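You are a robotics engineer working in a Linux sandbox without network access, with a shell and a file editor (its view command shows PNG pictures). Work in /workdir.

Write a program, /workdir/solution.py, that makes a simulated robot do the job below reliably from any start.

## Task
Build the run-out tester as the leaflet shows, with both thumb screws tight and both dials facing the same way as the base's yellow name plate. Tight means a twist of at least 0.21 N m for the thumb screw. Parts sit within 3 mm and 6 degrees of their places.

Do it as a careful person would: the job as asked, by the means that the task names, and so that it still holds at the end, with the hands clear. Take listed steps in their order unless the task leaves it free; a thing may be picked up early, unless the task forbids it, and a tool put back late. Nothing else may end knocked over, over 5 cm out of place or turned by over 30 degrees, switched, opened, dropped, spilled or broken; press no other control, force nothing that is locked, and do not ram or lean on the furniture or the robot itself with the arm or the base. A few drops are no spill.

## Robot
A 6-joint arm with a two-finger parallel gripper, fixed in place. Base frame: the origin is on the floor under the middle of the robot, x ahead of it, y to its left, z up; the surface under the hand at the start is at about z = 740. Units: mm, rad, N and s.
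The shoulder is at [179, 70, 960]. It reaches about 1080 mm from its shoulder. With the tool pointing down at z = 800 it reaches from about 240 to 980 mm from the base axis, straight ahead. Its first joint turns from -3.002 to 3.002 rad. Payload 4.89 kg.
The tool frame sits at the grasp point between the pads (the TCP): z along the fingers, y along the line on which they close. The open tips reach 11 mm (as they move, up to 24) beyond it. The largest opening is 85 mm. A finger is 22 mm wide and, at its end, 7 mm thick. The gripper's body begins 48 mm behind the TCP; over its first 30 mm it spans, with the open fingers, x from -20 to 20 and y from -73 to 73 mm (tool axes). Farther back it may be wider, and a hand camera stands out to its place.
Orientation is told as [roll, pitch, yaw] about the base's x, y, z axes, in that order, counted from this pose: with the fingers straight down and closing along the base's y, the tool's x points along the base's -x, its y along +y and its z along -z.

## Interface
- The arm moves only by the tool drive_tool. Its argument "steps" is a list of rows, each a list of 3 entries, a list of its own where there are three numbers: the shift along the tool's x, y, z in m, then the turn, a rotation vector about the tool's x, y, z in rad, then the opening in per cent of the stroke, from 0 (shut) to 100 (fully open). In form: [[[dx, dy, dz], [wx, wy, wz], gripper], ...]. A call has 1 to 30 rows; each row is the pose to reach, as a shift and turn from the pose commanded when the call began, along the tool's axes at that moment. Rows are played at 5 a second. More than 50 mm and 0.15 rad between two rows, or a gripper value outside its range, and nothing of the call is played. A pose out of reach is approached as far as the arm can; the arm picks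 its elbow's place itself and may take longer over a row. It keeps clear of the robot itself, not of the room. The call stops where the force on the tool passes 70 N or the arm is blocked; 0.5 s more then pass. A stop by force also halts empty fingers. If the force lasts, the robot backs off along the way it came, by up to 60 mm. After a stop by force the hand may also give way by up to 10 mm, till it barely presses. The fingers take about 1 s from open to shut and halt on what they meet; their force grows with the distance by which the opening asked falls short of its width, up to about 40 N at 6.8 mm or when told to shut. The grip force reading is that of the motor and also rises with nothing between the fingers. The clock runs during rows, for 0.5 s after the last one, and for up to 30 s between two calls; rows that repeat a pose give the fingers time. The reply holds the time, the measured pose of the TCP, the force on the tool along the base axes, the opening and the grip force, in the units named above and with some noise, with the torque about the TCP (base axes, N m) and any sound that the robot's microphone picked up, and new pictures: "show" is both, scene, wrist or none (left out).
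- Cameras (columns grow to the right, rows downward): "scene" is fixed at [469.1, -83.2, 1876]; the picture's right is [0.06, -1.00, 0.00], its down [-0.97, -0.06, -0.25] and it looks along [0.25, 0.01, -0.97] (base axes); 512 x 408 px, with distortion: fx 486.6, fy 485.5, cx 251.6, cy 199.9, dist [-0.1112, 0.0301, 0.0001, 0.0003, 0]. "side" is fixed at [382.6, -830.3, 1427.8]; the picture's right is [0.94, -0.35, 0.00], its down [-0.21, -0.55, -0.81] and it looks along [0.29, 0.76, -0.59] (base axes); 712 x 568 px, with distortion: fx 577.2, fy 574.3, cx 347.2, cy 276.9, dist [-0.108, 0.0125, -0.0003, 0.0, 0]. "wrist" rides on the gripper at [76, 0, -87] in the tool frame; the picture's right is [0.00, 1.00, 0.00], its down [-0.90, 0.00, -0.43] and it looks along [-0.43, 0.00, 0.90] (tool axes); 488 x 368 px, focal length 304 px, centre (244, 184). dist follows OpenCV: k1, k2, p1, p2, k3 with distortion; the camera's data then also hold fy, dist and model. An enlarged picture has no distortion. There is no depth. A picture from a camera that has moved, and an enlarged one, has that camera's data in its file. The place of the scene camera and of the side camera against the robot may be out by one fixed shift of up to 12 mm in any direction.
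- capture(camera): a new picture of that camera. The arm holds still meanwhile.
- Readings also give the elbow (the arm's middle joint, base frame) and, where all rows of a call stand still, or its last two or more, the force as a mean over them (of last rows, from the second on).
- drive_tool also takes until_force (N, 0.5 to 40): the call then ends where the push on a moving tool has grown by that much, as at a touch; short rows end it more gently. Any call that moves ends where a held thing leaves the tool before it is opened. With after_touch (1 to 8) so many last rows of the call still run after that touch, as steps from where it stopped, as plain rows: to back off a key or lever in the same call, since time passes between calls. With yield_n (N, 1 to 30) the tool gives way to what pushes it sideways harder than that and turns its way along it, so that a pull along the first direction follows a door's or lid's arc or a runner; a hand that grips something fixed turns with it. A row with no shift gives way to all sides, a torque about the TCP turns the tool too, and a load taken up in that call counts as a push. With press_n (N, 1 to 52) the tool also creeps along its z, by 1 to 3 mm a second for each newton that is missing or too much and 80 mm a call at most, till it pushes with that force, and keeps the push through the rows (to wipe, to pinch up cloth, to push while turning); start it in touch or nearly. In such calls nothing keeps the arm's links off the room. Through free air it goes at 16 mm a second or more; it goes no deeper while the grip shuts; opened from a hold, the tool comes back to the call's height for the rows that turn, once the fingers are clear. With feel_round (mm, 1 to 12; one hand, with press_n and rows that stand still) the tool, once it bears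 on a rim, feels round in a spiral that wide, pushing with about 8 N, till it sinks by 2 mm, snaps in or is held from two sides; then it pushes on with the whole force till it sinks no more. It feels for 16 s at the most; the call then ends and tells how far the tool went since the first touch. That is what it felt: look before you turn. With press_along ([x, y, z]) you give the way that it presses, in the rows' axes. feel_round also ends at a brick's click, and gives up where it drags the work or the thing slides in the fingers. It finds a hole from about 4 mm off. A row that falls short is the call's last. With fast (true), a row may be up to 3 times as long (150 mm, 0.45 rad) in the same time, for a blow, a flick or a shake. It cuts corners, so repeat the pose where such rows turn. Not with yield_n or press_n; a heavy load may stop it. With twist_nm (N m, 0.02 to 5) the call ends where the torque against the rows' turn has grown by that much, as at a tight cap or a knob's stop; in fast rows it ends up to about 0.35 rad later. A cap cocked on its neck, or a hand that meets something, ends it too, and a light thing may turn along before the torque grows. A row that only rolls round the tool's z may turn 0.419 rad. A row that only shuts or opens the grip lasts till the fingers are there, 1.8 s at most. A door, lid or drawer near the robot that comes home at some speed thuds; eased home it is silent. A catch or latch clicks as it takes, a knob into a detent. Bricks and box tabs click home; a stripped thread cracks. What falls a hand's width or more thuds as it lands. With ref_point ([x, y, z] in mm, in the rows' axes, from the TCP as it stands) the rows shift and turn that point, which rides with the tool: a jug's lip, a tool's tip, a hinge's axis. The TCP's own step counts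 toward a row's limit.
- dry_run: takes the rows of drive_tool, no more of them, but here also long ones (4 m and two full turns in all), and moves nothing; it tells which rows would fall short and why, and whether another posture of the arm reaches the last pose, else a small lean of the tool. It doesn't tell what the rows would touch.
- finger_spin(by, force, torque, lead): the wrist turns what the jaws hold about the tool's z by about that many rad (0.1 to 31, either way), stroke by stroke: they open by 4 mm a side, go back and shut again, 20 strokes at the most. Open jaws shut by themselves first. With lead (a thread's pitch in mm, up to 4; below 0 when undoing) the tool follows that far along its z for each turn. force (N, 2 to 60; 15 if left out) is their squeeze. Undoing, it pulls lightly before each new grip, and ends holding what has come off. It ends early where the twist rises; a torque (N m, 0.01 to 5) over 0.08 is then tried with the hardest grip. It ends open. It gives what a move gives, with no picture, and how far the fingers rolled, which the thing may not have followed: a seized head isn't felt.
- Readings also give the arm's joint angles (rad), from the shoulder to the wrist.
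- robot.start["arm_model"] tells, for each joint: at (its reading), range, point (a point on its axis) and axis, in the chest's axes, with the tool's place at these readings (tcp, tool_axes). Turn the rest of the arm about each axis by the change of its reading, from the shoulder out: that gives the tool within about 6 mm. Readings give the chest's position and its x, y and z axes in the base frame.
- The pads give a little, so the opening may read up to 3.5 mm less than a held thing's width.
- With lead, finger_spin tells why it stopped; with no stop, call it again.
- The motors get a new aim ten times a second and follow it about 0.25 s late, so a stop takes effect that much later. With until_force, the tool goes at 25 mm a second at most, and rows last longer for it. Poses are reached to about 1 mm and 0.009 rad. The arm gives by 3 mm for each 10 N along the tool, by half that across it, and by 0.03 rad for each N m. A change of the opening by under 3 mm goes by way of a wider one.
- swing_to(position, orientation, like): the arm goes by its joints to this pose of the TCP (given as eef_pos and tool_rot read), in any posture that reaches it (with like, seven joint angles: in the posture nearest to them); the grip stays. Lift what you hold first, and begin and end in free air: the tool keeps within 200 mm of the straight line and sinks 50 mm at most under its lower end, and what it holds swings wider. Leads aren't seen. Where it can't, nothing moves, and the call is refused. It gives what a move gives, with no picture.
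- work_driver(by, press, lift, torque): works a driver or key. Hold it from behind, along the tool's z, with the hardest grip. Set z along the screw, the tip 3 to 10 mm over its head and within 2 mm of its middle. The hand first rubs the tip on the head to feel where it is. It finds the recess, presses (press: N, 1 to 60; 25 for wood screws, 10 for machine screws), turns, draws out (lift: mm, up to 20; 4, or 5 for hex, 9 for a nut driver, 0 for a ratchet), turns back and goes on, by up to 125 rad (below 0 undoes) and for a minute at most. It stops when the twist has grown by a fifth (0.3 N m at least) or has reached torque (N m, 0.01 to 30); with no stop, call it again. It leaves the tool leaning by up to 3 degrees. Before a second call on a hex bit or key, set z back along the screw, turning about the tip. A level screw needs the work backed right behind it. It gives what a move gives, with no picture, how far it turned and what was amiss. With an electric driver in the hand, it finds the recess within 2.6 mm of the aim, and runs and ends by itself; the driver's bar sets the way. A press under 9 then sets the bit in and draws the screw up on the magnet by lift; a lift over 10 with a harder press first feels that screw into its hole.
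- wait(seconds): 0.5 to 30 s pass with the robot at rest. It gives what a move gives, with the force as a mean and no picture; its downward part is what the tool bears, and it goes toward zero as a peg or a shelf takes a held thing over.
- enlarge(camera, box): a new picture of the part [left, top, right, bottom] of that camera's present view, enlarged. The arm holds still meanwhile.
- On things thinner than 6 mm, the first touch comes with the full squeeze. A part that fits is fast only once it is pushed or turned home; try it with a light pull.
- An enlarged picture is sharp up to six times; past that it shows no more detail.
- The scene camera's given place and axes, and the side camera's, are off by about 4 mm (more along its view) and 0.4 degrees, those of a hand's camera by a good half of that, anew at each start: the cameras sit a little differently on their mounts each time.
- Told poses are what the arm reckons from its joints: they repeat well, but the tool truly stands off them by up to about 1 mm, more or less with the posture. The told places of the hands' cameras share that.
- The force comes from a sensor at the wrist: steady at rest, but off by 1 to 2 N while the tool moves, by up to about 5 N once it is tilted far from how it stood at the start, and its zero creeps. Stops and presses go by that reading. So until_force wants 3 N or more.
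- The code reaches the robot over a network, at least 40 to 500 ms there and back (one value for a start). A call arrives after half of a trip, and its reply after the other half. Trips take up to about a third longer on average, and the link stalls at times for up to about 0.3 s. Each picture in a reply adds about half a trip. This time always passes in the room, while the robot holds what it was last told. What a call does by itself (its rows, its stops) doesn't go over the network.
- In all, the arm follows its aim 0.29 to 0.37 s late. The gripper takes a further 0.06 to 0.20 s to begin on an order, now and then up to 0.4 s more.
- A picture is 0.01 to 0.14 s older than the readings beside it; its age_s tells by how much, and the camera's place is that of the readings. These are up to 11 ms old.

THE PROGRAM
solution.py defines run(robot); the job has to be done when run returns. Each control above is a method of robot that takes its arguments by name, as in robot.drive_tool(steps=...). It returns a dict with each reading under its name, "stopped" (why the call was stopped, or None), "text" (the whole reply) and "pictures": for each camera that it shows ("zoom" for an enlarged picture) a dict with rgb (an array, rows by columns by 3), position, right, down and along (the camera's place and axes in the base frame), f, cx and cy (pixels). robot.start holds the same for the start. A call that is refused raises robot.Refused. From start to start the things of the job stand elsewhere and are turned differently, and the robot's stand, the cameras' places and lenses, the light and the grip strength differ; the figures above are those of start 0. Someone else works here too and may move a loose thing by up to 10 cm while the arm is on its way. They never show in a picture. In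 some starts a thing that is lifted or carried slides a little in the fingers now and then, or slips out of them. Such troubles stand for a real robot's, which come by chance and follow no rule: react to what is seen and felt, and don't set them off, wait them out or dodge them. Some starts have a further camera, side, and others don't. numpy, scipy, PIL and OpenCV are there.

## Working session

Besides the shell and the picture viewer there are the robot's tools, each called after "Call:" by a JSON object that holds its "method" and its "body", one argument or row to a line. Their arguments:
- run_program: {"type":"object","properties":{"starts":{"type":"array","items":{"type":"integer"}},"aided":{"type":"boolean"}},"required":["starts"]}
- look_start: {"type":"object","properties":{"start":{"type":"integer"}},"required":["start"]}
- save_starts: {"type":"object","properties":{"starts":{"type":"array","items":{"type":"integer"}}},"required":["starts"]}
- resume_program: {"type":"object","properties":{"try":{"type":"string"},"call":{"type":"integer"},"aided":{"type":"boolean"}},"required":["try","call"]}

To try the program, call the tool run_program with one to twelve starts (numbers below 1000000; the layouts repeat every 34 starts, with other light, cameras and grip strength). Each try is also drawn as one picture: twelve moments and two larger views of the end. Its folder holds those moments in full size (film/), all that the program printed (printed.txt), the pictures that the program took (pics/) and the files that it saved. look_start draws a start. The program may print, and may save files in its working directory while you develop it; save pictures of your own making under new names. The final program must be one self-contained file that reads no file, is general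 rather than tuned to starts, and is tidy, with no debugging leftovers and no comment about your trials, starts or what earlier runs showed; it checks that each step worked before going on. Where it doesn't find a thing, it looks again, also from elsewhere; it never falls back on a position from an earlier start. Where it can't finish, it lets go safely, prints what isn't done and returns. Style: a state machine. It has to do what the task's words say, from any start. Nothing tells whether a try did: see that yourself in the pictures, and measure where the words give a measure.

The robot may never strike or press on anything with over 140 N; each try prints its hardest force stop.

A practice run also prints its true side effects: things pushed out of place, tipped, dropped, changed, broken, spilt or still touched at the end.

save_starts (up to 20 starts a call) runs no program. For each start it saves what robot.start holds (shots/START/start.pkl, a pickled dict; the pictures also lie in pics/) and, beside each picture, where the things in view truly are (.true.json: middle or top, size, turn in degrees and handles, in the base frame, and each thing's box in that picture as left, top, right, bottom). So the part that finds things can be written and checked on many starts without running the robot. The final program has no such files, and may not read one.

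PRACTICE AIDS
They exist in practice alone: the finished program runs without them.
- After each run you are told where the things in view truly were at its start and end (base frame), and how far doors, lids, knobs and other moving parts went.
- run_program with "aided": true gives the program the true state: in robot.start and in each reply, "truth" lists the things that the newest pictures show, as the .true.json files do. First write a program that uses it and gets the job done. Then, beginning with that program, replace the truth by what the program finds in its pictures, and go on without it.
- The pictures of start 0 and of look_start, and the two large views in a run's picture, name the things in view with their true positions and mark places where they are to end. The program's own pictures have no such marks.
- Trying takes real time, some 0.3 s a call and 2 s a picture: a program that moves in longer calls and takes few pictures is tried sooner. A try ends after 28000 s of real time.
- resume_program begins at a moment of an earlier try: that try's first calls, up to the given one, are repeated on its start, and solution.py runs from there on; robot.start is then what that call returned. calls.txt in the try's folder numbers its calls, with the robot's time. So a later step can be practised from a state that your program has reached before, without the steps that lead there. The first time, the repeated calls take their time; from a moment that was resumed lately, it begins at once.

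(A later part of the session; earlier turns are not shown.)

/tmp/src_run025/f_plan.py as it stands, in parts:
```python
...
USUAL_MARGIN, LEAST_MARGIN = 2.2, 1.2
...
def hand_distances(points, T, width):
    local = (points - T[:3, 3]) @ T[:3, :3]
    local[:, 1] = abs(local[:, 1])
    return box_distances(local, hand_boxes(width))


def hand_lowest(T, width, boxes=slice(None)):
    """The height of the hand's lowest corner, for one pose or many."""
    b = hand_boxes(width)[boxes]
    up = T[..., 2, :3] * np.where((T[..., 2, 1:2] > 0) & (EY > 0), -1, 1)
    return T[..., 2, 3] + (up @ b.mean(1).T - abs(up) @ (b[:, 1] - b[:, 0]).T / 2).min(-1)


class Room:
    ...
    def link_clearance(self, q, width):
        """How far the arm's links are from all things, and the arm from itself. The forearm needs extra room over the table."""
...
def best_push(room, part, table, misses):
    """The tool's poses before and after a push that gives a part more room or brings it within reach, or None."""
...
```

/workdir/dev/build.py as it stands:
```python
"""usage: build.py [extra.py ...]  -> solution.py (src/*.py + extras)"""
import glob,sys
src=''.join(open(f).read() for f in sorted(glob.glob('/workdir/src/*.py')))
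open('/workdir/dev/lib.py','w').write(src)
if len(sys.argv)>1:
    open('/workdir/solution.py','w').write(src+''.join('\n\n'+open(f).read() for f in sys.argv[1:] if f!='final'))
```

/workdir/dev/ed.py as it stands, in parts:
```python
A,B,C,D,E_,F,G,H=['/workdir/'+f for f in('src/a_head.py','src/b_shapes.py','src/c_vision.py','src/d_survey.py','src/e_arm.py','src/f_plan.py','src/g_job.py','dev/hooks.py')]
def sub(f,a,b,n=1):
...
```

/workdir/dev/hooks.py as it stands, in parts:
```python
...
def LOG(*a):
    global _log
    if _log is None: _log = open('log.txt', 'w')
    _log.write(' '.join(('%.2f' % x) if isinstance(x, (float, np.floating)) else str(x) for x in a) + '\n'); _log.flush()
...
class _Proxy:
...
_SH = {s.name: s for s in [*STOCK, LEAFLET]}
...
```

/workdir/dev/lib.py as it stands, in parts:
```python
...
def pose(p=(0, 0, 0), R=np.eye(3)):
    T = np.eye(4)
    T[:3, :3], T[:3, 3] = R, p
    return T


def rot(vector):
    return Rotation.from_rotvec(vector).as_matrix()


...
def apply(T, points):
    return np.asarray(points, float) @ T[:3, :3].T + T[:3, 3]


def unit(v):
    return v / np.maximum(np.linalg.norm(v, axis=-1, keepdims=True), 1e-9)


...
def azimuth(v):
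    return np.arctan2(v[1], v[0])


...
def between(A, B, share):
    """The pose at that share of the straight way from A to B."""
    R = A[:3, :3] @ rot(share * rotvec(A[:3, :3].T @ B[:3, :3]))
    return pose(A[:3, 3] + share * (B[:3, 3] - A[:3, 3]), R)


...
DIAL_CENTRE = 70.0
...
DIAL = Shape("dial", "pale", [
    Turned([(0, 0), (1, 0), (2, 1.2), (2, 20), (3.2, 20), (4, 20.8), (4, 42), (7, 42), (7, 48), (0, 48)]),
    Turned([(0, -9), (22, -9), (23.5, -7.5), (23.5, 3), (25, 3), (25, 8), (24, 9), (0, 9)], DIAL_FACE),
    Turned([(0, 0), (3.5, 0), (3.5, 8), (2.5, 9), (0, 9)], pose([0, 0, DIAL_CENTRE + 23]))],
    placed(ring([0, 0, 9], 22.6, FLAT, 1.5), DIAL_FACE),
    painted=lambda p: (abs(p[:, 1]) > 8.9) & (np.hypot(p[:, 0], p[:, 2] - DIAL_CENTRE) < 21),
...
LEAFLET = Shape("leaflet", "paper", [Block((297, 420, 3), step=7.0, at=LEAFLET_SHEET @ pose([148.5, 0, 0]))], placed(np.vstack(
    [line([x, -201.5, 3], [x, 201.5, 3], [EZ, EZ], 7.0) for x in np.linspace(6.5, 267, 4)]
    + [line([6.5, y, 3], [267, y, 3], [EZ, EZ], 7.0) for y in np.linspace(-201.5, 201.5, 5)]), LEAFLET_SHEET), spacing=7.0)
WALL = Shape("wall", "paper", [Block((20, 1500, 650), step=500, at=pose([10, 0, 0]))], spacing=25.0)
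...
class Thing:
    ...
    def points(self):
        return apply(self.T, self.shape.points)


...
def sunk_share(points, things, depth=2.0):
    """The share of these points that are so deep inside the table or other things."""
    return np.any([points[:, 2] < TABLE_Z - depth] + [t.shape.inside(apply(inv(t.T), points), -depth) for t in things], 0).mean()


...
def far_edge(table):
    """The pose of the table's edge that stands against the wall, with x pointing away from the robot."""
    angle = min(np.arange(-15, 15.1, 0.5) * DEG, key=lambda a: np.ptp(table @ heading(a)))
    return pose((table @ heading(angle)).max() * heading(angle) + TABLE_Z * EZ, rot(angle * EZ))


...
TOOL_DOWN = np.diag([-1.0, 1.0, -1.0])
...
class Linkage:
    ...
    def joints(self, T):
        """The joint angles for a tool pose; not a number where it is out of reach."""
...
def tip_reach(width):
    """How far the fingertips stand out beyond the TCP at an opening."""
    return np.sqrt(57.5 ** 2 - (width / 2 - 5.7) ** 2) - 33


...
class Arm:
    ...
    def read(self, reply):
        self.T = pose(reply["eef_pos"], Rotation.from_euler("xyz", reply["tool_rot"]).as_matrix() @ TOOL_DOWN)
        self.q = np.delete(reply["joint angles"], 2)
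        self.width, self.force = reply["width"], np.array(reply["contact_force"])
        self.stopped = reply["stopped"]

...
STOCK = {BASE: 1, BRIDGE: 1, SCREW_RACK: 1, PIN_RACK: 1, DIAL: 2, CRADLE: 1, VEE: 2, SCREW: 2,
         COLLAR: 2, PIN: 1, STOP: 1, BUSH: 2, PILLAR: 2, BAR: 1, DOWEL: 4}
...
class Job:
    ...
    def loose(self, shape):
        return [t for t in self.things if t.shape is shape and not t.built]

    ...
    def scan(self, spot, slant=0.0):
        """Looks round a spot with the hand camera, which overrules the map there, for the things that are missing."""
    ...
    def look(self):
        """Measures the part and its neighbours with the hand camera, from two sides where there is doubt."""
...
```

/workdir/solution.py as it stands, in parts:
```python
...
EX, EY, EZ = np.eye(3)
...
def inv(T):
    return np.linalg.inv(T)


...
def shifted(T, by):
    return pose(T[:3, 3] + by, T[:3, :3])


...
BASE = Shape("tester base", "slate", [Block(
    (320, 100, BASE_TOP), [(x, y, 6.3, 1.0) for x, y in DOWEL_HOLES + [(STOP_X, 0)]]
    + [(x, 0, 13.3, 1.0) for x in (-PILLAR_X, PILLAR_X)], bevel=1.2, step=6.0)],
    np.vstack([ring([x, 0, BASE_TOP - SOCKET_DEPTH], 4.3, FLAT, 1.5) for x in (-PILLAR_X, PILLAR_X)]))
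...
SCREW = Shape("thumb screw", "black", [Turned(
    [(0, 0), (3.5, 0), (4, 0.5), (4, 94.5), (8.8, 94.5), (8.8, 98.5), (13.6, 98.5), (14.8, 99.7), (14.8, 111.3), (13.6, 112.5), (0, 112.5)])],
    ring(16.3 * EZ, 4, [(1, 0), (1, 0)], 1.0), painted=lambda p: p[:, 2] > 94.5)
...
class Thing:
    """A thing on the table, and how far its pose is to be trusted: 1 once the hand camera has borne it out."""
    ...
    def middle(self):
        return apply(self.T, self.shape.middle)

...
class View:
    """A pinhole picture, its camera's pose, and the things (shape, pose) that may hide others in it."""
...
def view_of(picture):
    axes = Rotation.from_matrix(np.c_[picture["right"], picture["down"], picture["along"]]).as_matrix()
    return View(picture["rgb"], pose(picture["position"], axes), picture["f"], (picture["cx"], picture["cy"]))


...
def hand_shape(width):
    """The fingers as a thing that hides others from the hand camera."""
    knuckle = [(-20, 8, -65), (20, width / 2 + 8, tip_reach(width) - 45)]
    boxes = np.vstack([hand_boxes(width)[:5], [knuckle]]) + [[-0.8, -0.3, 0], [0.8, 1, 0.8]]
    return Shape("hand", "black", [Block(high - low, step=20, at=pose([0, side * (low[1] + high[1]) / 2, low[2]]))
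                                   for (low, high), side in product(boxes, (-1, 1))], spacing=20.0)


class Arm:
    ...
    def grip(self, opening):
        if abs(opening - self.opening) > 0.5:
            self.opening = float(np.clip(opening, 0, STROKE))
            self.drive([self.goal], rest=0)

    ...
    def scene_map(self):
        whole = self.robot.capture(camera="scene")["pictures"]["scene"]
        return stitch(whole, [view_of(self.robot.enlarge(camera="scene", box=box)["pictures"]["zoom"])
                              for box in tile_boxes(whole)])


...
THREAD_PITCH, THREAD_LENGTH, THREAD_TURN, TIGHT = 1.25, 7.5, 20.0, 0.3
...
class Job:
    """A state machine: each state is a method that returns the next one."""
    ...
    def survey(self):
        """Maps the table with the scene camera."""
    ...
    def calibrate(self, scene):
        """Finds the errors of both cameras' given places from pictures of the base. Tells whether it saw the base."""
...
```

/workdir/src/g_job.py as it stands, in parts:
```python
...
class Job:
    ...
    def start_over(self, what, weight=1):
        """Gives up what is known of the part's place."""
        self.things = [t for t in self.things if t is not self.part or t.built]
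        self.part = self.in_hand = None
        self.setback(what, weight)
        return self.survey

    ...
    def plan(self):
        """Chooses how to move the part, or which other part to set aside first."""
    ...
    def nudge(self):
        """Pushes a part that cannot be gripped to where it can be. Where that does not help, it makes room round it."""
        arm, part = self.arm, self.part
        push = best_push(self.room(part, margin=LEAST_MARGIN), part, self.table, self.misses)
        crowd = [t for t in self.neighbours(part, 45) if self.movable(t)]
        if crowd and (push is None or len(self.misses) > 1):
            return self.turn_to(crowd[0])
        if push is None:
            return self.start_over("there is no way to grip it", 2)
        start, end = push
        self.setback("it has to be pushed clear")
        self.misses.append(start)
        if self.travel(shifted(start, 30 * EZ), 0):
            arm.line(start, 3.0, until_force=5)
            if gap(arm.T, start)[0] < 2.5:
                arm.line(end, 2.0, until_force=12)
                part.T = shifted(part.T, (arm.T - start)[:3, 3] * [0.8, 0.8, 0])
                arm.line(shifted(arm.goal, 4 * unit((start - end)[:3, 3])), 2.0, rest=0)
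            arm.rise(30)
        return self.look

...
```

View /tmp/a.png

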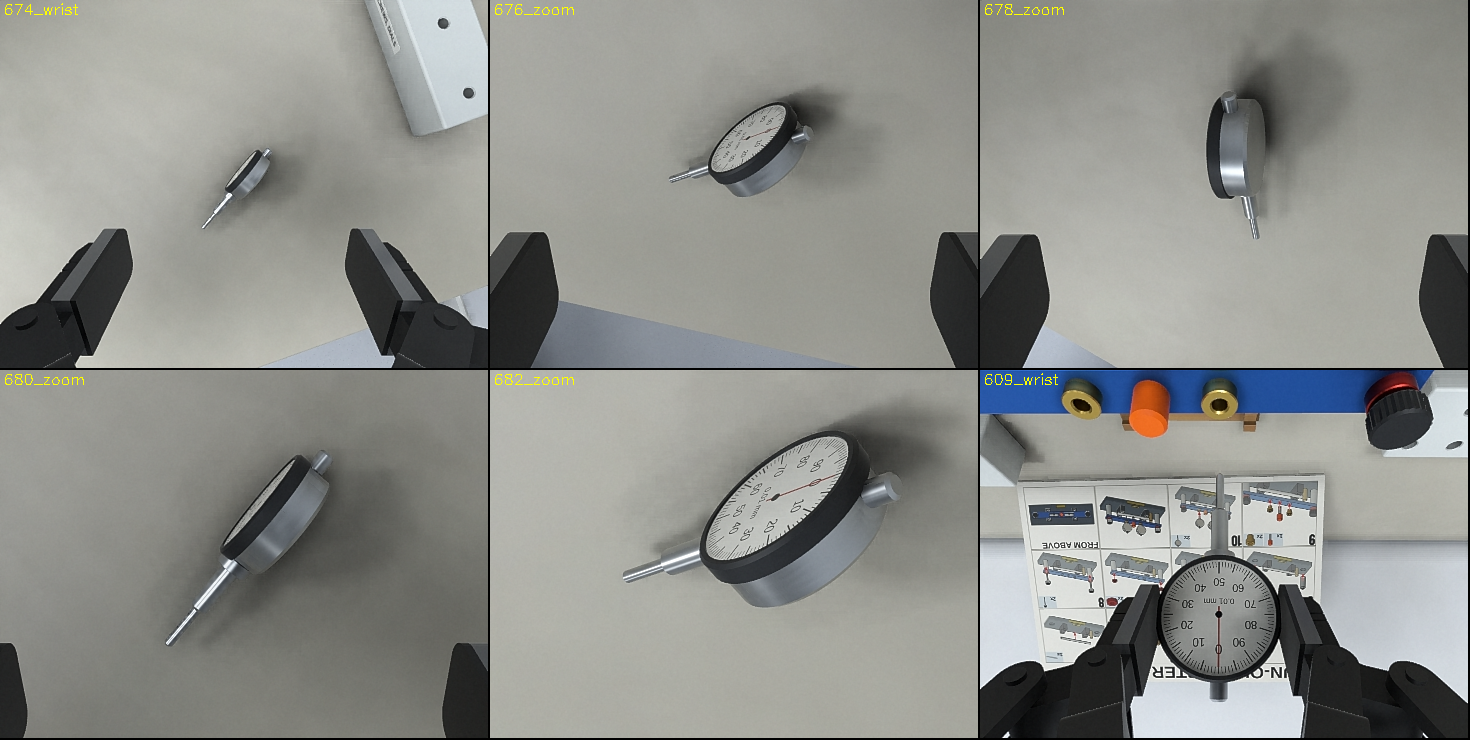

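```bash
cd /workdir/dev; python3 build.py >/dev/null 2>&1 || (cd ..; python3 dev/build.py); ls -la ../solution.py; cat > t60.py <<'E'
"""replay pictures of a final-build try"""
from util import *
import types, json, os
RUN='/workdir/runs/025_start37/pics/'
NAMES=sorted(f for f in os.listdir(RUN) if f.endswith('.png'))
def pic(n):
    d=json.load(open(RUN+n[:-4]+'.json')); d['rgb']=cv2.imread(RUN+n)[...,::-1].copy(); return d
class Fake:
    def __init__(s): s.start=pickle.load(open('/workdir/shots/0/start.pkl','rb')); s.todo=[]
    def at(s,k): s.todo=[n for n in NAMES if int(n[:3])>=k]
    def capture(s,camera): return {'pictures':{camera:pic(s.todo.pop(0))}}
    def enlarge(s,camera,box): return {'pictures':{'zoom':pic(s.todo.pop(0))}}
def make():
    r=Fake(); j=Job(r); arm=j.arm; nominal=arm.mount.copy(); arm.lens=view_of(pic('000_wrist.png'))
    def photo(points=None,margin=0):
        n=r.todo.pop(0); p=pic(n); arm.T=view_of(p).T@inv(nominal); print('   photo',n,flush=True)
        return View(p['rgb'],arm.T@arm.mount,p['f'],(p['cx'],p['cy']),[(hand_shape(85),arm.T)])
    arm.photo=photo; j.travel=lambda *a:True; j.look_from=lambda *a:True
    return r,j
def built(j):
    for s in j.seats[:-1]:
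        T=j.base.T@s.place
        if s.shape is SCREW: T=shifted(T,-THREAD_LENGTH*EZ); s.tight=True
        s.part=Thing(s.shape,T,True); j.things.append(s.part)
    j.seat=j.seats[-1]
def load():
    r,j=make(); s=pickle.load(open('/tmp/cal37.pkl','rb')); j.arm.mount=s['mount']; j.base=Thing(BASE,s['base'],True); j.scene_error=s['err']; j.gain=s['gain']; j.things=[j.base]; built(j); return r,j
if __name__=='__main__':
    r,j=make(); r.at(2); t=time.time(); print(j.calibrate(j.arm.scene_map()), j.base.T[:3,3], time.time()-t)
    pickle.dump(dict(mount=j.arm.mount,base=j.base.T,err=j.scene_error,gain=j.gain),open('/tmp/cal37.pkl','wb'))
    r,j=load(); r.at(637); j.survey(); print([(t.shape.name,t.middle.round(),round(t.trust,2)) for t in j.things if not t.built], j.spots, time.time()-t)
    pickle.dump(dict(things=[(t.shape.name,t.T,t.trust) for t in j.things if not t.built],table=j.table,spots=j.spots),open('/tmp/sv37.pkl','wb'))
E
timeout 200 python3 t60.py
```

```text
-rw-r--r-- 1 agent agent 124872 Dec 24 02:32 ../solution.py
   photo 027_wrist.png
   photo 030_wrist.png
   photo 033_wrist.png
   photo 035_wrist.png
   photo 038_wrist.png
   photo 041_wrist.png
True [695.88  59.42 740.  ] 11.454421758651733
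[('leaflet', array([997.,  28., 872.]), 1.0), ('screw rack', array([ 838., -251.,  766.]), np.float64(0.79)), ('pin rack', array([799., 360., 754.]), np.float64(0.72)), ('cradle', array([799.,  66., 749.]), np.float64(0.84))] [array([752.21,  58.39, 765.  ]), array([ 630.61, -348.63,  765.  ]), array([847.1 , 347.36, 765.  ]), array([722.37, 133.94, 765.  ]), array([725.9 , -10.91, 765.  ]), array([713.58, 187.22, 765.  ]), array([ 873.96, -180.81,  765.  ])] 27.034767627716064
```

```bash
cd /workdir/dev; cat > t61.py <<'E'
from t60 import *
SH={s.name:s for s in [*STOCK,LEAFLET]}
def ready():
    r,j=load(); s=pickle.load(open('/tmp/sv37.pkl','rb')); j.things+=[Thing(SH[n],T,trust=tr) for n,T,tr in s['things']]; j.table=s['table']; j.wall=Thing(WALL,far_edge(j.table),True); return r,j,s['spots']
if __name__=='__main__':
    r,j,spots=ready(); t=time.time(); r.at(674); j.scan(spots[1]); d=j.loose(DIAL); print([(x.T.round(3),x.trust) for x in d],time.time()-t,flush=True)
    j.part=d[0]; r.at(680); print(j.look().__name__, j.part.T.round(3), j.part.points[:,2].min(), time.time()-t,flush=True)
    pickle.dump(j.part.T,open('/tmp/d37.pkl','wb'))
E
timeout 280 python3 t61.py
```

```text
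   photo 674_wrist.png
   photo 676_zoom.png
   photo 678_zoom.png
[(array([[   0.39,    0.51,    0.77,  581.99],
       [   0.11,   -0.85,    0.51, -378.51],
       [   0.91,   -0.11,   -0.39,  791.51],
       [   0.  ,    0.  ,    0.  ,    1.  ]]), 1.0)] 61.532082319259644
   photo 680_zoom.png
   photo 682_zoom.png
plan [[   0.39    0.51    0.77  582.06]
 [   0.11   -0.85    0.51 -378.15]
 [   0.91   -0.11   -0.39  791.51]
 [   0.      0.      0.      1.  ]] 739.8053358408779 71.37334489822388
```

```bash
cd /workdir; cat >> src/f_plan.py <<'E'


def tipping_push(room, part, table):
    """The tool's poses before and after a push that lays over a dial standing on its rim, on its back if there is room, or None."""
    if part.shape is not DIAL or abs(part.T[2, 1]) > 0.5 or abs(part.T[2, 2]) > 0.8:
        return None
    hub, back = apply(part.T, DIAL_CENTRE * EZ), unit(part.T[:3, 1] * [1, 1, 0])
    for way, yaw in product((back, -back), (0, np.pi)):
        end = pose(hub + (14 + tip_reach(0)) * EZ, rot((azimuth(way) + yaw) * EZ) @ TOOL_DOWN)
        poses = np.array([shifted(end, 30 * EZ - 32 * way), shifted(end, -32 * way), end])
        postures, bed = room.linkage.joints(poses), np.vstack([part.points + s * way for s in (15, 30, 45)])
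        if (np.isfinite(postures).all() and sunk_share(bed, room.things, 3.0) == 0
                and cv2.pointPolygonTest(table[:, :2].astype(np.float32), (hub + 70 * way)[:2], False) > 0
                and all(hand_distances(room.points, T, 0).min() > room.margin for T in poses)
                and all(room.link_clearance(q, 0) > 6 for q in postures)):
            return poses[1], end
    return None
E
python3 - <<'E'
p='src/g_job.py'; s=open(p).read()
old='''        arm, part = self.arm, self.part
        push = best_push(self.room(part, margin=LEAST_MARGIN), part, self.table, self.misses)
'''
new='''        arm, part, room = self.arm, self.part, self.room(self.part, margin=LEAST_MARGIN)
        push = tipping_push(room, part, self.table) or best_push(room, part, self.table, self.misses)
'''
assert old in s; s=s.replace(old,new)
old='start_over("there is no way to grip it", 2)'; assert old in s; s=s.replace(old,'start_over("there is no way to grip it", 4)')
open(p,'w').write(s)
E
python3 dev/build.py; cd dev; cat > t62.py <<'E'
from t61 import *
r,j,_=ready(); T=pickle.load(open('/tmp/d37.pkl','rb')); j.part=Thing(DIAL,T); j.things.append(j.part); t=time.time()
print(j.plan().__name__, time.time()-t)
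room=j.room(j.part,margin=LEAST_MARGIN); p=tipping_push(room,j.part,j.table); print(p, apply(T,70*EZ), hand_distances(j.part.points,p[0],0).min(), hand_lowest(p[0],0), j.part.points[:,2].max())
for s in range(0,33,4): print(s, round(hand_distances(j.part.points,between(p[0],p[1],s/32),0).min(),1), end='; ')
E
timeout 200 python3 t62.py; sed -n '/^class _Proxy/,/^_SH/p' hooks.py | head -90
```

```text
nudge 12.769606351852417
(array([[  -0.51,    0.86,    0.  ,  619.51],
       [   0.86,    0.51,    0.  , -315.05],
       [   0.  ,    0.  ,   -1.  ,  802.49],
       [   0.  ,    0.  ,    0.  ,    1.  ]]), array([[  -0.51,    0.86,    0.  ,  635.85],
       [   0.86,    0.51,    0.  , -342.57],
       [   0.  ,    0.  ,   -1.  ,  802.49],
       [   0.  ,    0.  ,    0.  ,    1.  ]])) [ 635.85 -342.57  764.28] 13.466515841003655 778.2779448339666 792.8695366730416
0 13.5; 4 9.5; 8 5.5; 12 1.6; 16 0.0; 20 0.0; 24 0.0; 28 0.0; 32 0.0; class _Proxy:
    def __init__(s, r): s.r = r; s.start = r.start; s.truth = None
    def __getattr__(s, name):
        if name == 'Refused': return s.r.Refused
        def call(**k):
            _N['calls'] += 1
            r = getattr(s.r, name)(**k)
            if r.get('truth'): s.truth = r['truth']
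            if 'eef_pos' in r:
                extra = [l for l in r['text'].split('\n') if l.split(':')[0] not in _STD and l.strip() and not l.startswith(('mean force','joints allow','hardest press','stops so far','stopped in'))]
                LOG('   #%d' % _N['calls'], name[:5], len(k.get('steps', [])), {a: b for a, b in k.items() if a not in ('steps', 'press_along')} or '', 't%.0f' % r['time_s'], r['eef_pos'], 'F', r['contact_force'], *(['T', r['ft_torque']] if name != 'drive_tool' else []), 'w', r['width'], (r['stopped'] or '').replace('the force on the tool changed by as much as was asked; the commanded pose now lies on the row\'s line, as far along as the tool got','TOUCH'), extra or '')
            return r
        return call
_fit = fit
_items = []
def fit(shape, T, views, *a, **k):
    f = _fit(shape, T, views, *a, **k)
    who = _sys._getframe(1).f_code.co_name
    if who == 'measure_mate': who = 'aim'
    if who == '<genexpr>' and shape is BASE and _sys._getframe(2).f_code.co_name == 'follow_base': who = 'carry'
    if who == 'look' and shape is not _JOB[0].part.shape: who = 'nb'
    if who == 'account_for': who = 'nb'
    if who not in ('explain_patch', '<genexpr>', '<listcomp>', 'likeliest_pose', 'fit_propped'):
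        LOG('   fit', who, shape.name, 'score', f.score, 'n', f.samples, 'moved', apply(f.T, shape.middle) - apply(T, shape.middle), 'rot', rotvec(f.T[:3, :3] @ T[:3, :3].T) / DEG, 'at', apply(f.T, shape.middle))
        _items.append((shape.name, f.T, f.score, [(getattr(v, 'tag', None) or _TAG.get(id(v.rgb)), v.T) for v in views], who))
    return f
_TAG = {}; _KEEP = []
_photo = Arm.photo
def _photo2(self, *a, **k):
    v = _photo(self, *a, **k); _N['photo'] += 1; v.tag = 'p%03d' % _N['photo']; _TAG[id(v.rgb)] = v.tag; _KEEP[:] = _KEEP[-8:] + [v.rgb]
    _os.makedirs('views', exist_ok=True)
    cv2.imwrite('views/%s.png' % v.tag, v.rgb[..., ::-1])
    j = _JOB[0]
    _pk.dump(dict(T=v.T, f=v.f, centre=v.centre, tool=self.T, width=self.width, opening=self.opening, in_hand=j.in_hand, gain=j.gain, things=[(t.shape.name, t.T, t.built, t is j.part) for t in j.things], truth=self.robot.truth), open('views/%s.pkl' % v.tag, 'wb'))
    LOG('   photo', v.tag, '#%d' % _N['calls'], 'f', round(v.f)); return v
Arm.photo = _photo2
_isc = in_standard_colours
def in_standard_colours(view, *a):
    v, g = _isc(view, *a); v.tag = getattr(view, 'tag', None); return v, g
_map = Arm.scene_map
def _map2(self):
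    v = _map(self); _N['photo'] += 1; v.tag = 'p%03d' % _N['photo']; _os.makedirs('views', exist_ok=True)
    cv2.imwrite('views/%s.png' % v.tag, np.clip(v.rgb[..., ::-1], 0, 255).astype(np.uint8))
    _pk.dump(dict(T=v.T, f=v.f, centre=v.centre, truth=self.robot.truth, scene=True, error=_JOB[0].scene_error), open('views/%s.pkl' % v.tag, 'wb')); LOG('   map', v.tag); return v
Arm.scene_map = _map2
_find = Chart.find
def _find2(self, shape, *a):
    fs = _find(self, shape, *a)
    for f in fs[:_sys._getframe(2).f_code.co_name == 'look']: LOG('   find', shape.name, f.score, apply(f.T, shape.middle), 'z', f.T[:3, 2], 'next', [('%.2f' % g.score, '%.1f' % g.T[2, 2]) for g in fs[1:3]])
    return fs
Chart.find = _find2
_lk = likeliest_pose
def likeliest_pose(shape, finds, charts, others):
    _pk.dump((shape.name, [(f.T, f.score, f.handicap) for f in finds], [c.view.tag for c in charts], [(t.shape.name, t.T) for t in others]), open('likely%03d.pkl' % _N['photo'], 'wb'))
    f = _lk(shape, finds, charts, others); LOG('   likeliest', f.score, apply(f.T, shape.middle), 'z', f.T[:3, 2])
    _items.append((shape.name, f.T, f.score, [(c.view.tag, c.view.T) for c in charts], 'final')); return f
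_prop = fit_propped
def fit_propped(shape, uv, charts, screens):
    _pk.dump((shape.name, uv, [c.view.tag for c in charts], [(t.shape.name, t.T) for t in _JOB[0].things]), open('propped%03d_%s.pkl' % (_N['photo'], shape.name[-3:]), 'wb'))
    t = _tm.time(); f = _prop(shape, uv, charts, screens); LOG('   propped', shape.name, f.score, apply(f.T, shape.middle), 'z', f.T[:3, 2], '%.0f s' % (_tm.time() - t))
    _items.append((shape.name, f.T, f.score, [(c.view.tag, c.view.T) for c in charts], 'propped')); return f
_fis = Job.find_in_seat
def _fis2(self, views, play):
    f = _fis(self, views, play); shape = self.seat.shape; T = self.seat_pose(self.seat)
    LOG('   fit check', shape.name, 'score', f.score, 'n', f.samples, 'moved', apply(f.T, shape.middle) - apply(T, shape.middle), 'rot', rotvec(f.T[:3, :3] @ T[:3, :3].T) / DEG, 'at', apply(f.T, shape.middle))
    _items.append((shape.name, f.T, f.score, [(v.tag, v.T) for v in views], 'check')); return f
Job.find_in_seat = _fis2
_stock = Job.take_stock
def _stock2(self, chart, least):
    n = list(self.things); _stock(self, chart, least)
    new = [t for t in self.things if t not in n]
    if new or self.missing(): LOG('   stock', '; '.join('%s %.2f %s' % (t.shape.name.split()[-1], t.trust, np.rint(t.middle).astype(int)) for t in new), 'MISSING' if self.missing() else '', *[s.name for s in self.missing()])
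Job.take_stock = _stock2
def _wrap(name):
    f = getattr(Job, name)
    def g(self):
        _JOB[0] = self
        LOG('==', name, self.seat and '%d:%s' % (self.seats.index(self.seat), self.seat.shape.name), self.part and self.part.shape.name, 'aside' if self.waiting else '', 'call', _N['calls'], 'real %.0f' % (_tm.time() - _N['t0']))
        _os.makedirs('states', exist_ok=True)
        if name in ('choose', 'insert', 'tighten', 'look'): _pk.dump(_dump(self), open('states/%04d_%s.pkl' % (_N['calls'], name), 'wb'))
        if STOP_AT(self, name): return None
        try: nxt = f(self)
        finally: _pk.dump(_items, open('fits.pkl', 'wb'))
        if name == 'plan' and self.move:
            m = self.move; LOG('   move cost', m.cost, 'w', m.width, 'open', m.take.opening, 'take', m.take.cost, 'tilt %.0f' % (angle_between(m.take.T[:3, 2], -EZ) / DEG), 'G', grasps_of(self.part.shape)[0][m.grasp][:3, 2:].T.ravel(), 'aside' if m.aside else '', 'twist %.0f' % (m.twist / DEG) if m.twist else '')
        return nxt
    g.__name__ = name; setattr(Job, name, g)
_SH = {s.name: s for s in [*STOCK, LEAFLET]}
```

```bash
cd /workdir; cat > /tmp/cfg37.py <<'E'
STOP_AT=lambda job,name: _N['calls']>120 or _tm.time()-_N['t0']>600
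def run(robot):
    try:
        first = _pk.load(open('/workdir/shots/0/start.pkl', 'rb')); p = _Proxy(robot); p.start = dict(first, **{k: v for k, v in robot.start.items() if k != 'pictures'})
        j = Job(p); s=_pk.load(open('/tmp/cal37.pkl','rb')); j.arm.mount=s['mount']; j.base=Thing(BASE,s['base'],True); j.scene_error=s['err']; j.gain=s['gain']; j.things=[j.base]
        import json as _js
        d=_js.load(open('/workdir/runs/025_start37/pics/000_wrist.json')); d['rgb']=cv2.imread('/workdir/runs/025_start37/pics/000_wrist.png'); j.arm.lens=view_of(d)
        for t in j.seats[:-1]:
            T=j.base.T@t.place
            if t.shape is SCREW: T=shifted(T,-THREAD_LENGTH*EZ); t.tight=True
            t.part=Thing(t.shape,T,True); j.things.append(t.part)
        j.seat=j.seats[-1]; s=_pk.load(open('/tmp/sv37.pkl','rb')); j.things+=[Thing(_SH[n],T,trust=tr) for n,T,tr in s['things']]; j.table=s['table']; j.wall=Thing(WALL,far_edge(j.table),True)
        j.part=Thing(DIAL,_pk.load(open('/tmp/d37.pkl','rb'))); j.things.append(j.part); j.arm.read(p.wait(seconds=0.5)); j.arm.opening=85.0
        state=j.look
        while state: state = state()
    except Exception:
        LOG(_tb.format_exc()); print(_tb.format_exc()[-600:])
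E
cp solution.py /tmp/solution_025.py; python3 dev/build.py dev/hooks.py /tmp/cfg37.py; python3 -m py_compile solution.py; cat runs/025_start37/pics/000_wrist.json; echo; cat start0/pics/000_wrist.json
```

```text
{"position": [294.4, -369.3, 1136.7], "right": [0.0003, 1.0, -0.0004], "down": [0.9033, -0.0001, 0.4291], "along": [0.4291, -0.0004, -0.9033], "f": 304.1, "cx": 244.0, "cy": 184.0, "age_s": 0.106}
{"position": [300.2, -269.1, 1137.8], "right": [0.0002, 1.0, 0.0007], "down": [0.9021, -0.0005, 0.4315], "along": [0.4315, 0.0005, -0.9021], "f": 304.1, "cx": 244.0, "cy": 184.0, "age_s": 0.035}
```

Call:
{"method": "resume_program", "body": {
  "try": "025_start37",
  "call": 587
}}

```text
start 37: the program ran to its end; ended at 2115 s after 1 calls; force stops 0; side effects: none; picture: runs/026_start37/film.png
truly, at the start (base frame, mm): tester base middle [695.0, 59.0, 753.0], turned -89.0 degrees; steel dowel middle [883.0, 342.0, 756.0], turned 27.0 degrees; steel dowel middle [832.0, 245.0, 756.0], turned 165.0 degrees; steel dowel middle [804.0, 260.0, 756.0], turned 134.0 degrees; steel dowel middle [716.0, 393.0, 756.0], turned 42.0 degrees; brass end stop middle [700.0, 486.0, 769.0], turned -55.0 degrees; vee block middle [548.0, 219.0, 757.0], turned -12.0 degrees; vee block middle [784.0, 190.0, 757.0], turned -170.0 degrees; test bar middle [501.0, -9.0, 746.0], turned 116.0 degrees; bridge pillar middle [764.0, -202.0, 776.0], turned -114.0 degrees; bridge pillar middle [598.0, 163.0, 776.0], turned -100.0 degrees; tester bridge middle [868.0, 65.0, 746.0], turned -90.0 degrees; clamp collar middle [815.0, -453.0, 746.0], turned -26.0 degrees; clamp collar middle [692.0, -288.0, 746.0], turned 149.0 degrees; brass stem bush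 middle [602.0, -433.0, 750.0], turned 94.0 degrees; brass stem bush middle [587.0, -376.0, 750.0], turned 146.0 degrees
truly, at the end (base frame, mm): tester base middle [695.0, 59.0, 753.0], turned -89.0 degrees; steel dowel middle [716.0, -7.0, 769.0], turned 7.0 degrees; steel dowel middle [715.0, 125.0, 769.0], turned -134.0 degrees; steel dowel middle [676.0, -8.0, 769.0], turned -117.0 degrees; steel dowel middle [675.0, 125.0, 769.0], turned 23.0 degrees; brass end stop middle [695.0, 156.0, 782.0], turned 5.0 degrees; vee block middle [696.0, -7.0, 784.0], turned -89.0 degrees; vee block middle [695.0, 125.0, 784.0], turned -89.0 degrees; test bar middle [696.0, 59.0, 799.0], turned 91.0 degrees; bridge pillar middle [697.0, -73.0, 797.0], turned -103.0 degrees; bridge pillar middle [695.0, 191.0, 797.0], turned -51.0 degrees; tester bridge middle [696.0, 59.0, 833.0], turned -89.0 degrees; clamp collar middle [697.0, -73.0, 841.0], turned -80.0 degrees; clamp collar middle [694.0, 190.0, 841.0], turned -102.0 degrees; brass stem bush middle [697.0, 21.0, 838.0], turned 88.0 degrees; brass stem bush middle [696.0, 97.0, 838.0], turned 145.0 degrees
```

```bash
cd /workdir; tail -3 runs/026_start37/log.txt; sed -i "s/^    try:$/    _N['t0']=_tm.time()\n    try:/; s/>600/>300/" /tmp/cfg37.py; head -5 /tmp/cfg37.py; python3 dev/build.py dev/hooks.py /tmp/cfg37.py; python3 -m py_compile solution.py
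```

```text
   #1 wait 0 {'seconds': 0.5} t2115 [200.9, -379.6, 1090.1] F [0.2, -0.2, -0.2] T [0.03, 0.04, 0.03] w 84.80  
== look 19:dial dial  call 1 real 2392
STOP_AT=lambda job,name: _N['calls']>120 or _tm.time()-_N['t0']>300
def run(robot):
    _N['t0']=_tm.time()
    try:
        first = _pk.load(open('/workdir/shots/0/start.pkl', 'rb')); p = _Proxy(robot); p.start = dict(first, **{k: v for k, v in robot.start.items() if k != 'pictures'})
```

Call:
{"method": "resume_program", "body": {
  "try": "025_start37",
  "call": 587
}}

```text
start 37: the program ran to its end; ended at 2263 s after 41 calls; force stops 0; side effects: none; picture: runs/027_start37/film.png
truly, at the start (base frame, mm): tester base middle [695.0, 59.0, 753.0], turned -89.0 degrees; steel dowel middle [883.0, 342.0, 756.0], turned 27.0 degrees; steel dowel middle [832.0, 245.0, 756.0], turned 165.0 degrees; steel dowel middle [804.0, 260.0, 756.0], turned 134.0 degrees; steel dowel middle [716.0, 393.0, 756.0], turned 42.0 degrees; brass end stop middle [700.0, 486.0, 769.0], turned -55.0 degrees; vee block middle [548.0, 219.0, 757.0], turned -12.0 degrees; vee block middle [784.0, 190.0, 757.0], turned -170.0 degrees; test bar middle [501.0, -9.0, 746.0], turned 116.0 degrees; bridge pillar middle [764.0, -202.0, 776.0], turned -114.0 degrees; bridge pillar middle [598.0, 163.0, 776.0], turned -100.0 degrees; tester bridge middle [868.0, 65.0, 746.0], turned -90.0 degrees; clamp collar middle [815.0, -453.0, 746.0], turned -26.0 degrees; clamp collar middle [692.0, -288.0, 746.0], turned 149.0 degrees; brass stem bush middle [602.0, -433.0, 750.0], turned 94.0 degrees; brass stem bush middle [587.0, -376.0, 750.0], turned 146.0 degrees
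truly, at the end (base frame, mm): tester base middle [695.0, 59.0, 753.0], turned -89.0 degrees; brass end stop middle [695.0, 156.0, 782.0], turned 5.0 degrees; vee block middle [696.0, -7.0, 784.0], turned -89.0 degrees; vee block middle [695.0, 125.0, 784.0], turned -89.0 degrees; test bar middle [696.0, 59.0, 799.0], turned 91.0 degrees; bridge pillar middle [697.0, -73.0, 797.0], turned -103.0 degrees; bridge pillar middle [695.0, 191.0, 797.0], turned -51.0 degrees; tester bridge middle [696.0, 59.0, 833.0], turned -89.0 degrees; clamp collar middle [697.0, -73.0, 841.0], turned -80.0 degrees; clamp collar middle [694.0, 190.0, 841.0], turned -102.0 degrees; brass stem bush middle [697.0, 20.0, 838.0], turned 89.0 degrees; brass stem bush middle [696.0, 97.0, 838.0], turned 145.0 degrees; hold-down weight middle [696.0, 59.0, 834.0], turned 132.0 degrees; dial indicator middle [697.0, 20.0, 857.0], turned -91.0 degrees; dial indicator middle [696.0, 97.0, 857.0], turned -89.0 degrees; thumb screw middle [697.0, -73.0, 810.0], turned 34.0 degrees
dial: it has to be pushed clear
The run-out tester is built.
```

```bash
cd /workdir; python3 dev/build.py final; python3 -m py_compile solution.py; diff /tmp/solution_025.py solution.py; python3 -c "
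import solution, re
s=open('solution.py').read(); print(callable(solution.run), len(s.splitlines()), re.findall(r'open\(|pickle|imwrite|truth|/tmp|/workdir', s))"; grep -n "== nudge" -A8 runs/027_start37/log.txt | cut -c1-170
```

```text
1558a1559,1575
> def tipping_push(room, part, table):
>     """The tool's poses before and after a push that lays over a dial standing on its rim, on its back if there is room, or None."""
>     if part.shape is not DIAL or abs(part.T[2, 1]) > 0.5 or abs(part.T[2, 2]) > 0.8:
>         return None
>     hub, back = apply(part.T, DIAL_CENTRE * EZ), unit(part.T[:3, 1] * [1, 1, 0])
>     for way, yaw in product((back, -back), (0, np.pi)):
>         end = pose(hub + (14 + tip_reach(0)) * EZ, rot((azimuth(way) + yaw) * EZ) @ TOOL_DOWN)
>         poses = np.array([shifted(end, 30 * EZ - 32 * way), shifted(end, -32 * way), end])
>         postures, bed = room.linkage.joints(poses), np.vstack([part.points + s * way for s in (15, 30, 45)])
>         if (np.isfinite(postures).all() and sunk_share(bed, room.things, 3.0) == 0
>                 and cv2.pointPolygonTest(table[:, :2].astype(np.float32), (hub + 70 * way)[:2], False) > 0
>                 and all(hand_distances(room.points, T, 0).min() > room.margin for T in poses)
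>                 and all(room.link_clearance(q, 0) > 6 for q in postures)):
>             return poses[1], end
>     return None
> 
> 
2009,2010c2026,2027
<         arm, part = self.arm, self.part
<         push = best_push(self.room(part, margin=LEAST_MARGIN), part, self.table, self.misses)
---
>         arm, part, room = self.arm, self.part, self.room(self.part, margin=LEAST_MARGIN)
>         push = tipping_push(room, part, self.table) or best_push(room, part, self.table, self.misses)
2015c2032
<             return self.start_over("there is no way to grip it", 2)
---
>             return self.start_over("there is no way to grip it", 4)
True 2367 []
11:== nudge 19:dial dial  call 5 real 26
12-!! setback it has to be pushed clear
13-   #6 drive 18  t2148 [619.9, -313.4, 833.2] F [-0.6, -1.1, 0.3] w 0.00  
14-   #7 drive 12 {'until_force': 5} t2151 [619.7, -314.1, 802.2] F [0.2, -0.8, 0.3] w 0.00  
15-   #8 drive 18 {'until_force': 12} t2156 [635.8, -342.1, 802.3] F [-0.8, -0.6, -0.3] w 0.00  
16-   #9 drive 2  t2157 [634.2, -338.9, 802.6] F [-0.1, -1.3, -0.2] w 0.00  
17-   #10 drive 8  t2160 [633.7, -338.7, 832.0] F [-0.2, -0.9, -0.1] w 0.00  
18-== look 19:dial dial  call 10 real 48
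19-   #11 drive 13  t2164 [621.9, -400.4, 898.8] F [0.4, -1.0, 0.5] w 85.10  
```

View /workdir/runs/027_start37/film.png

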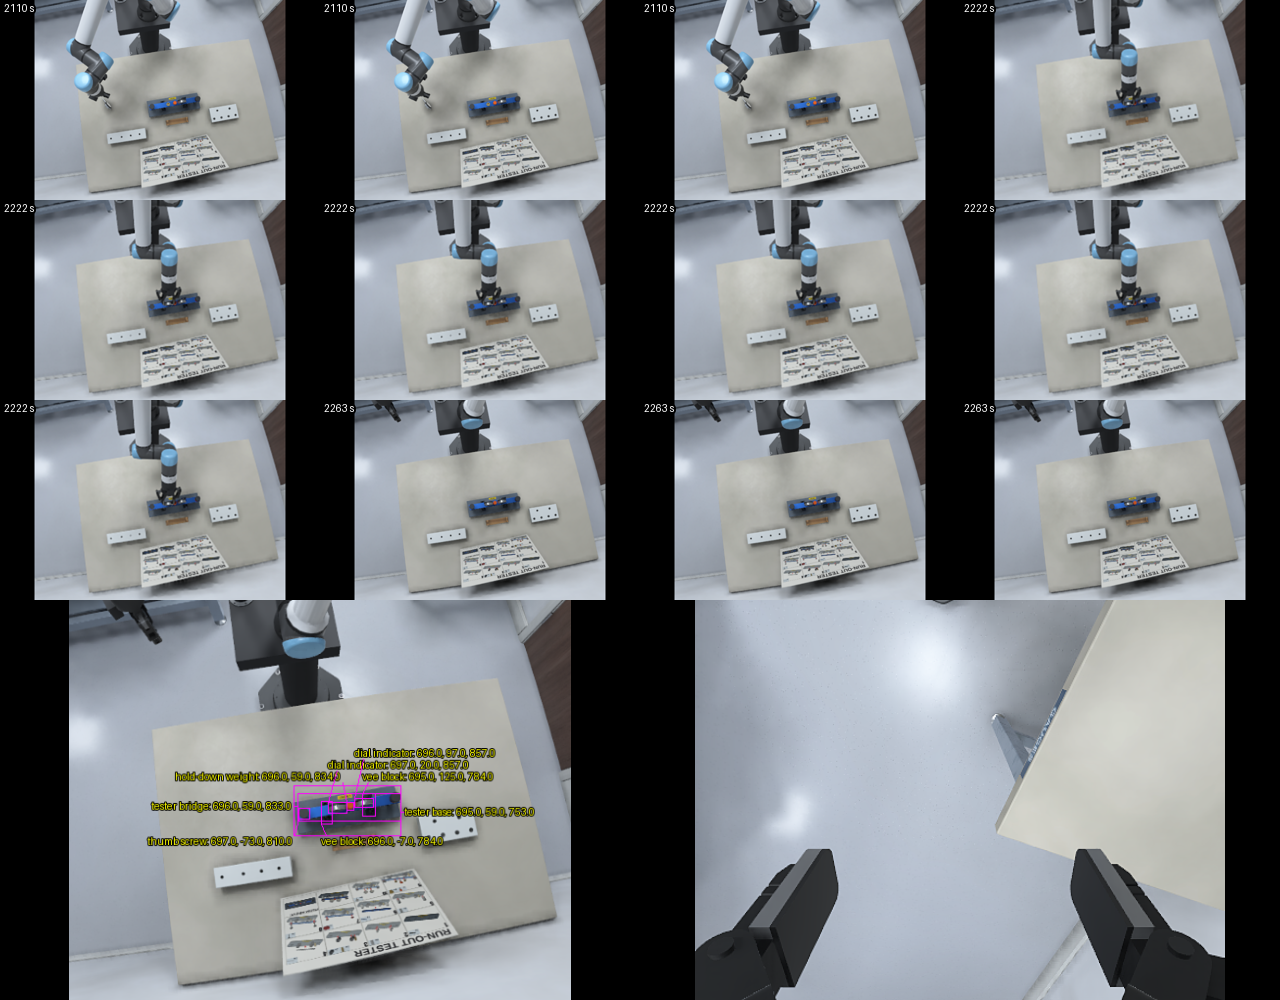

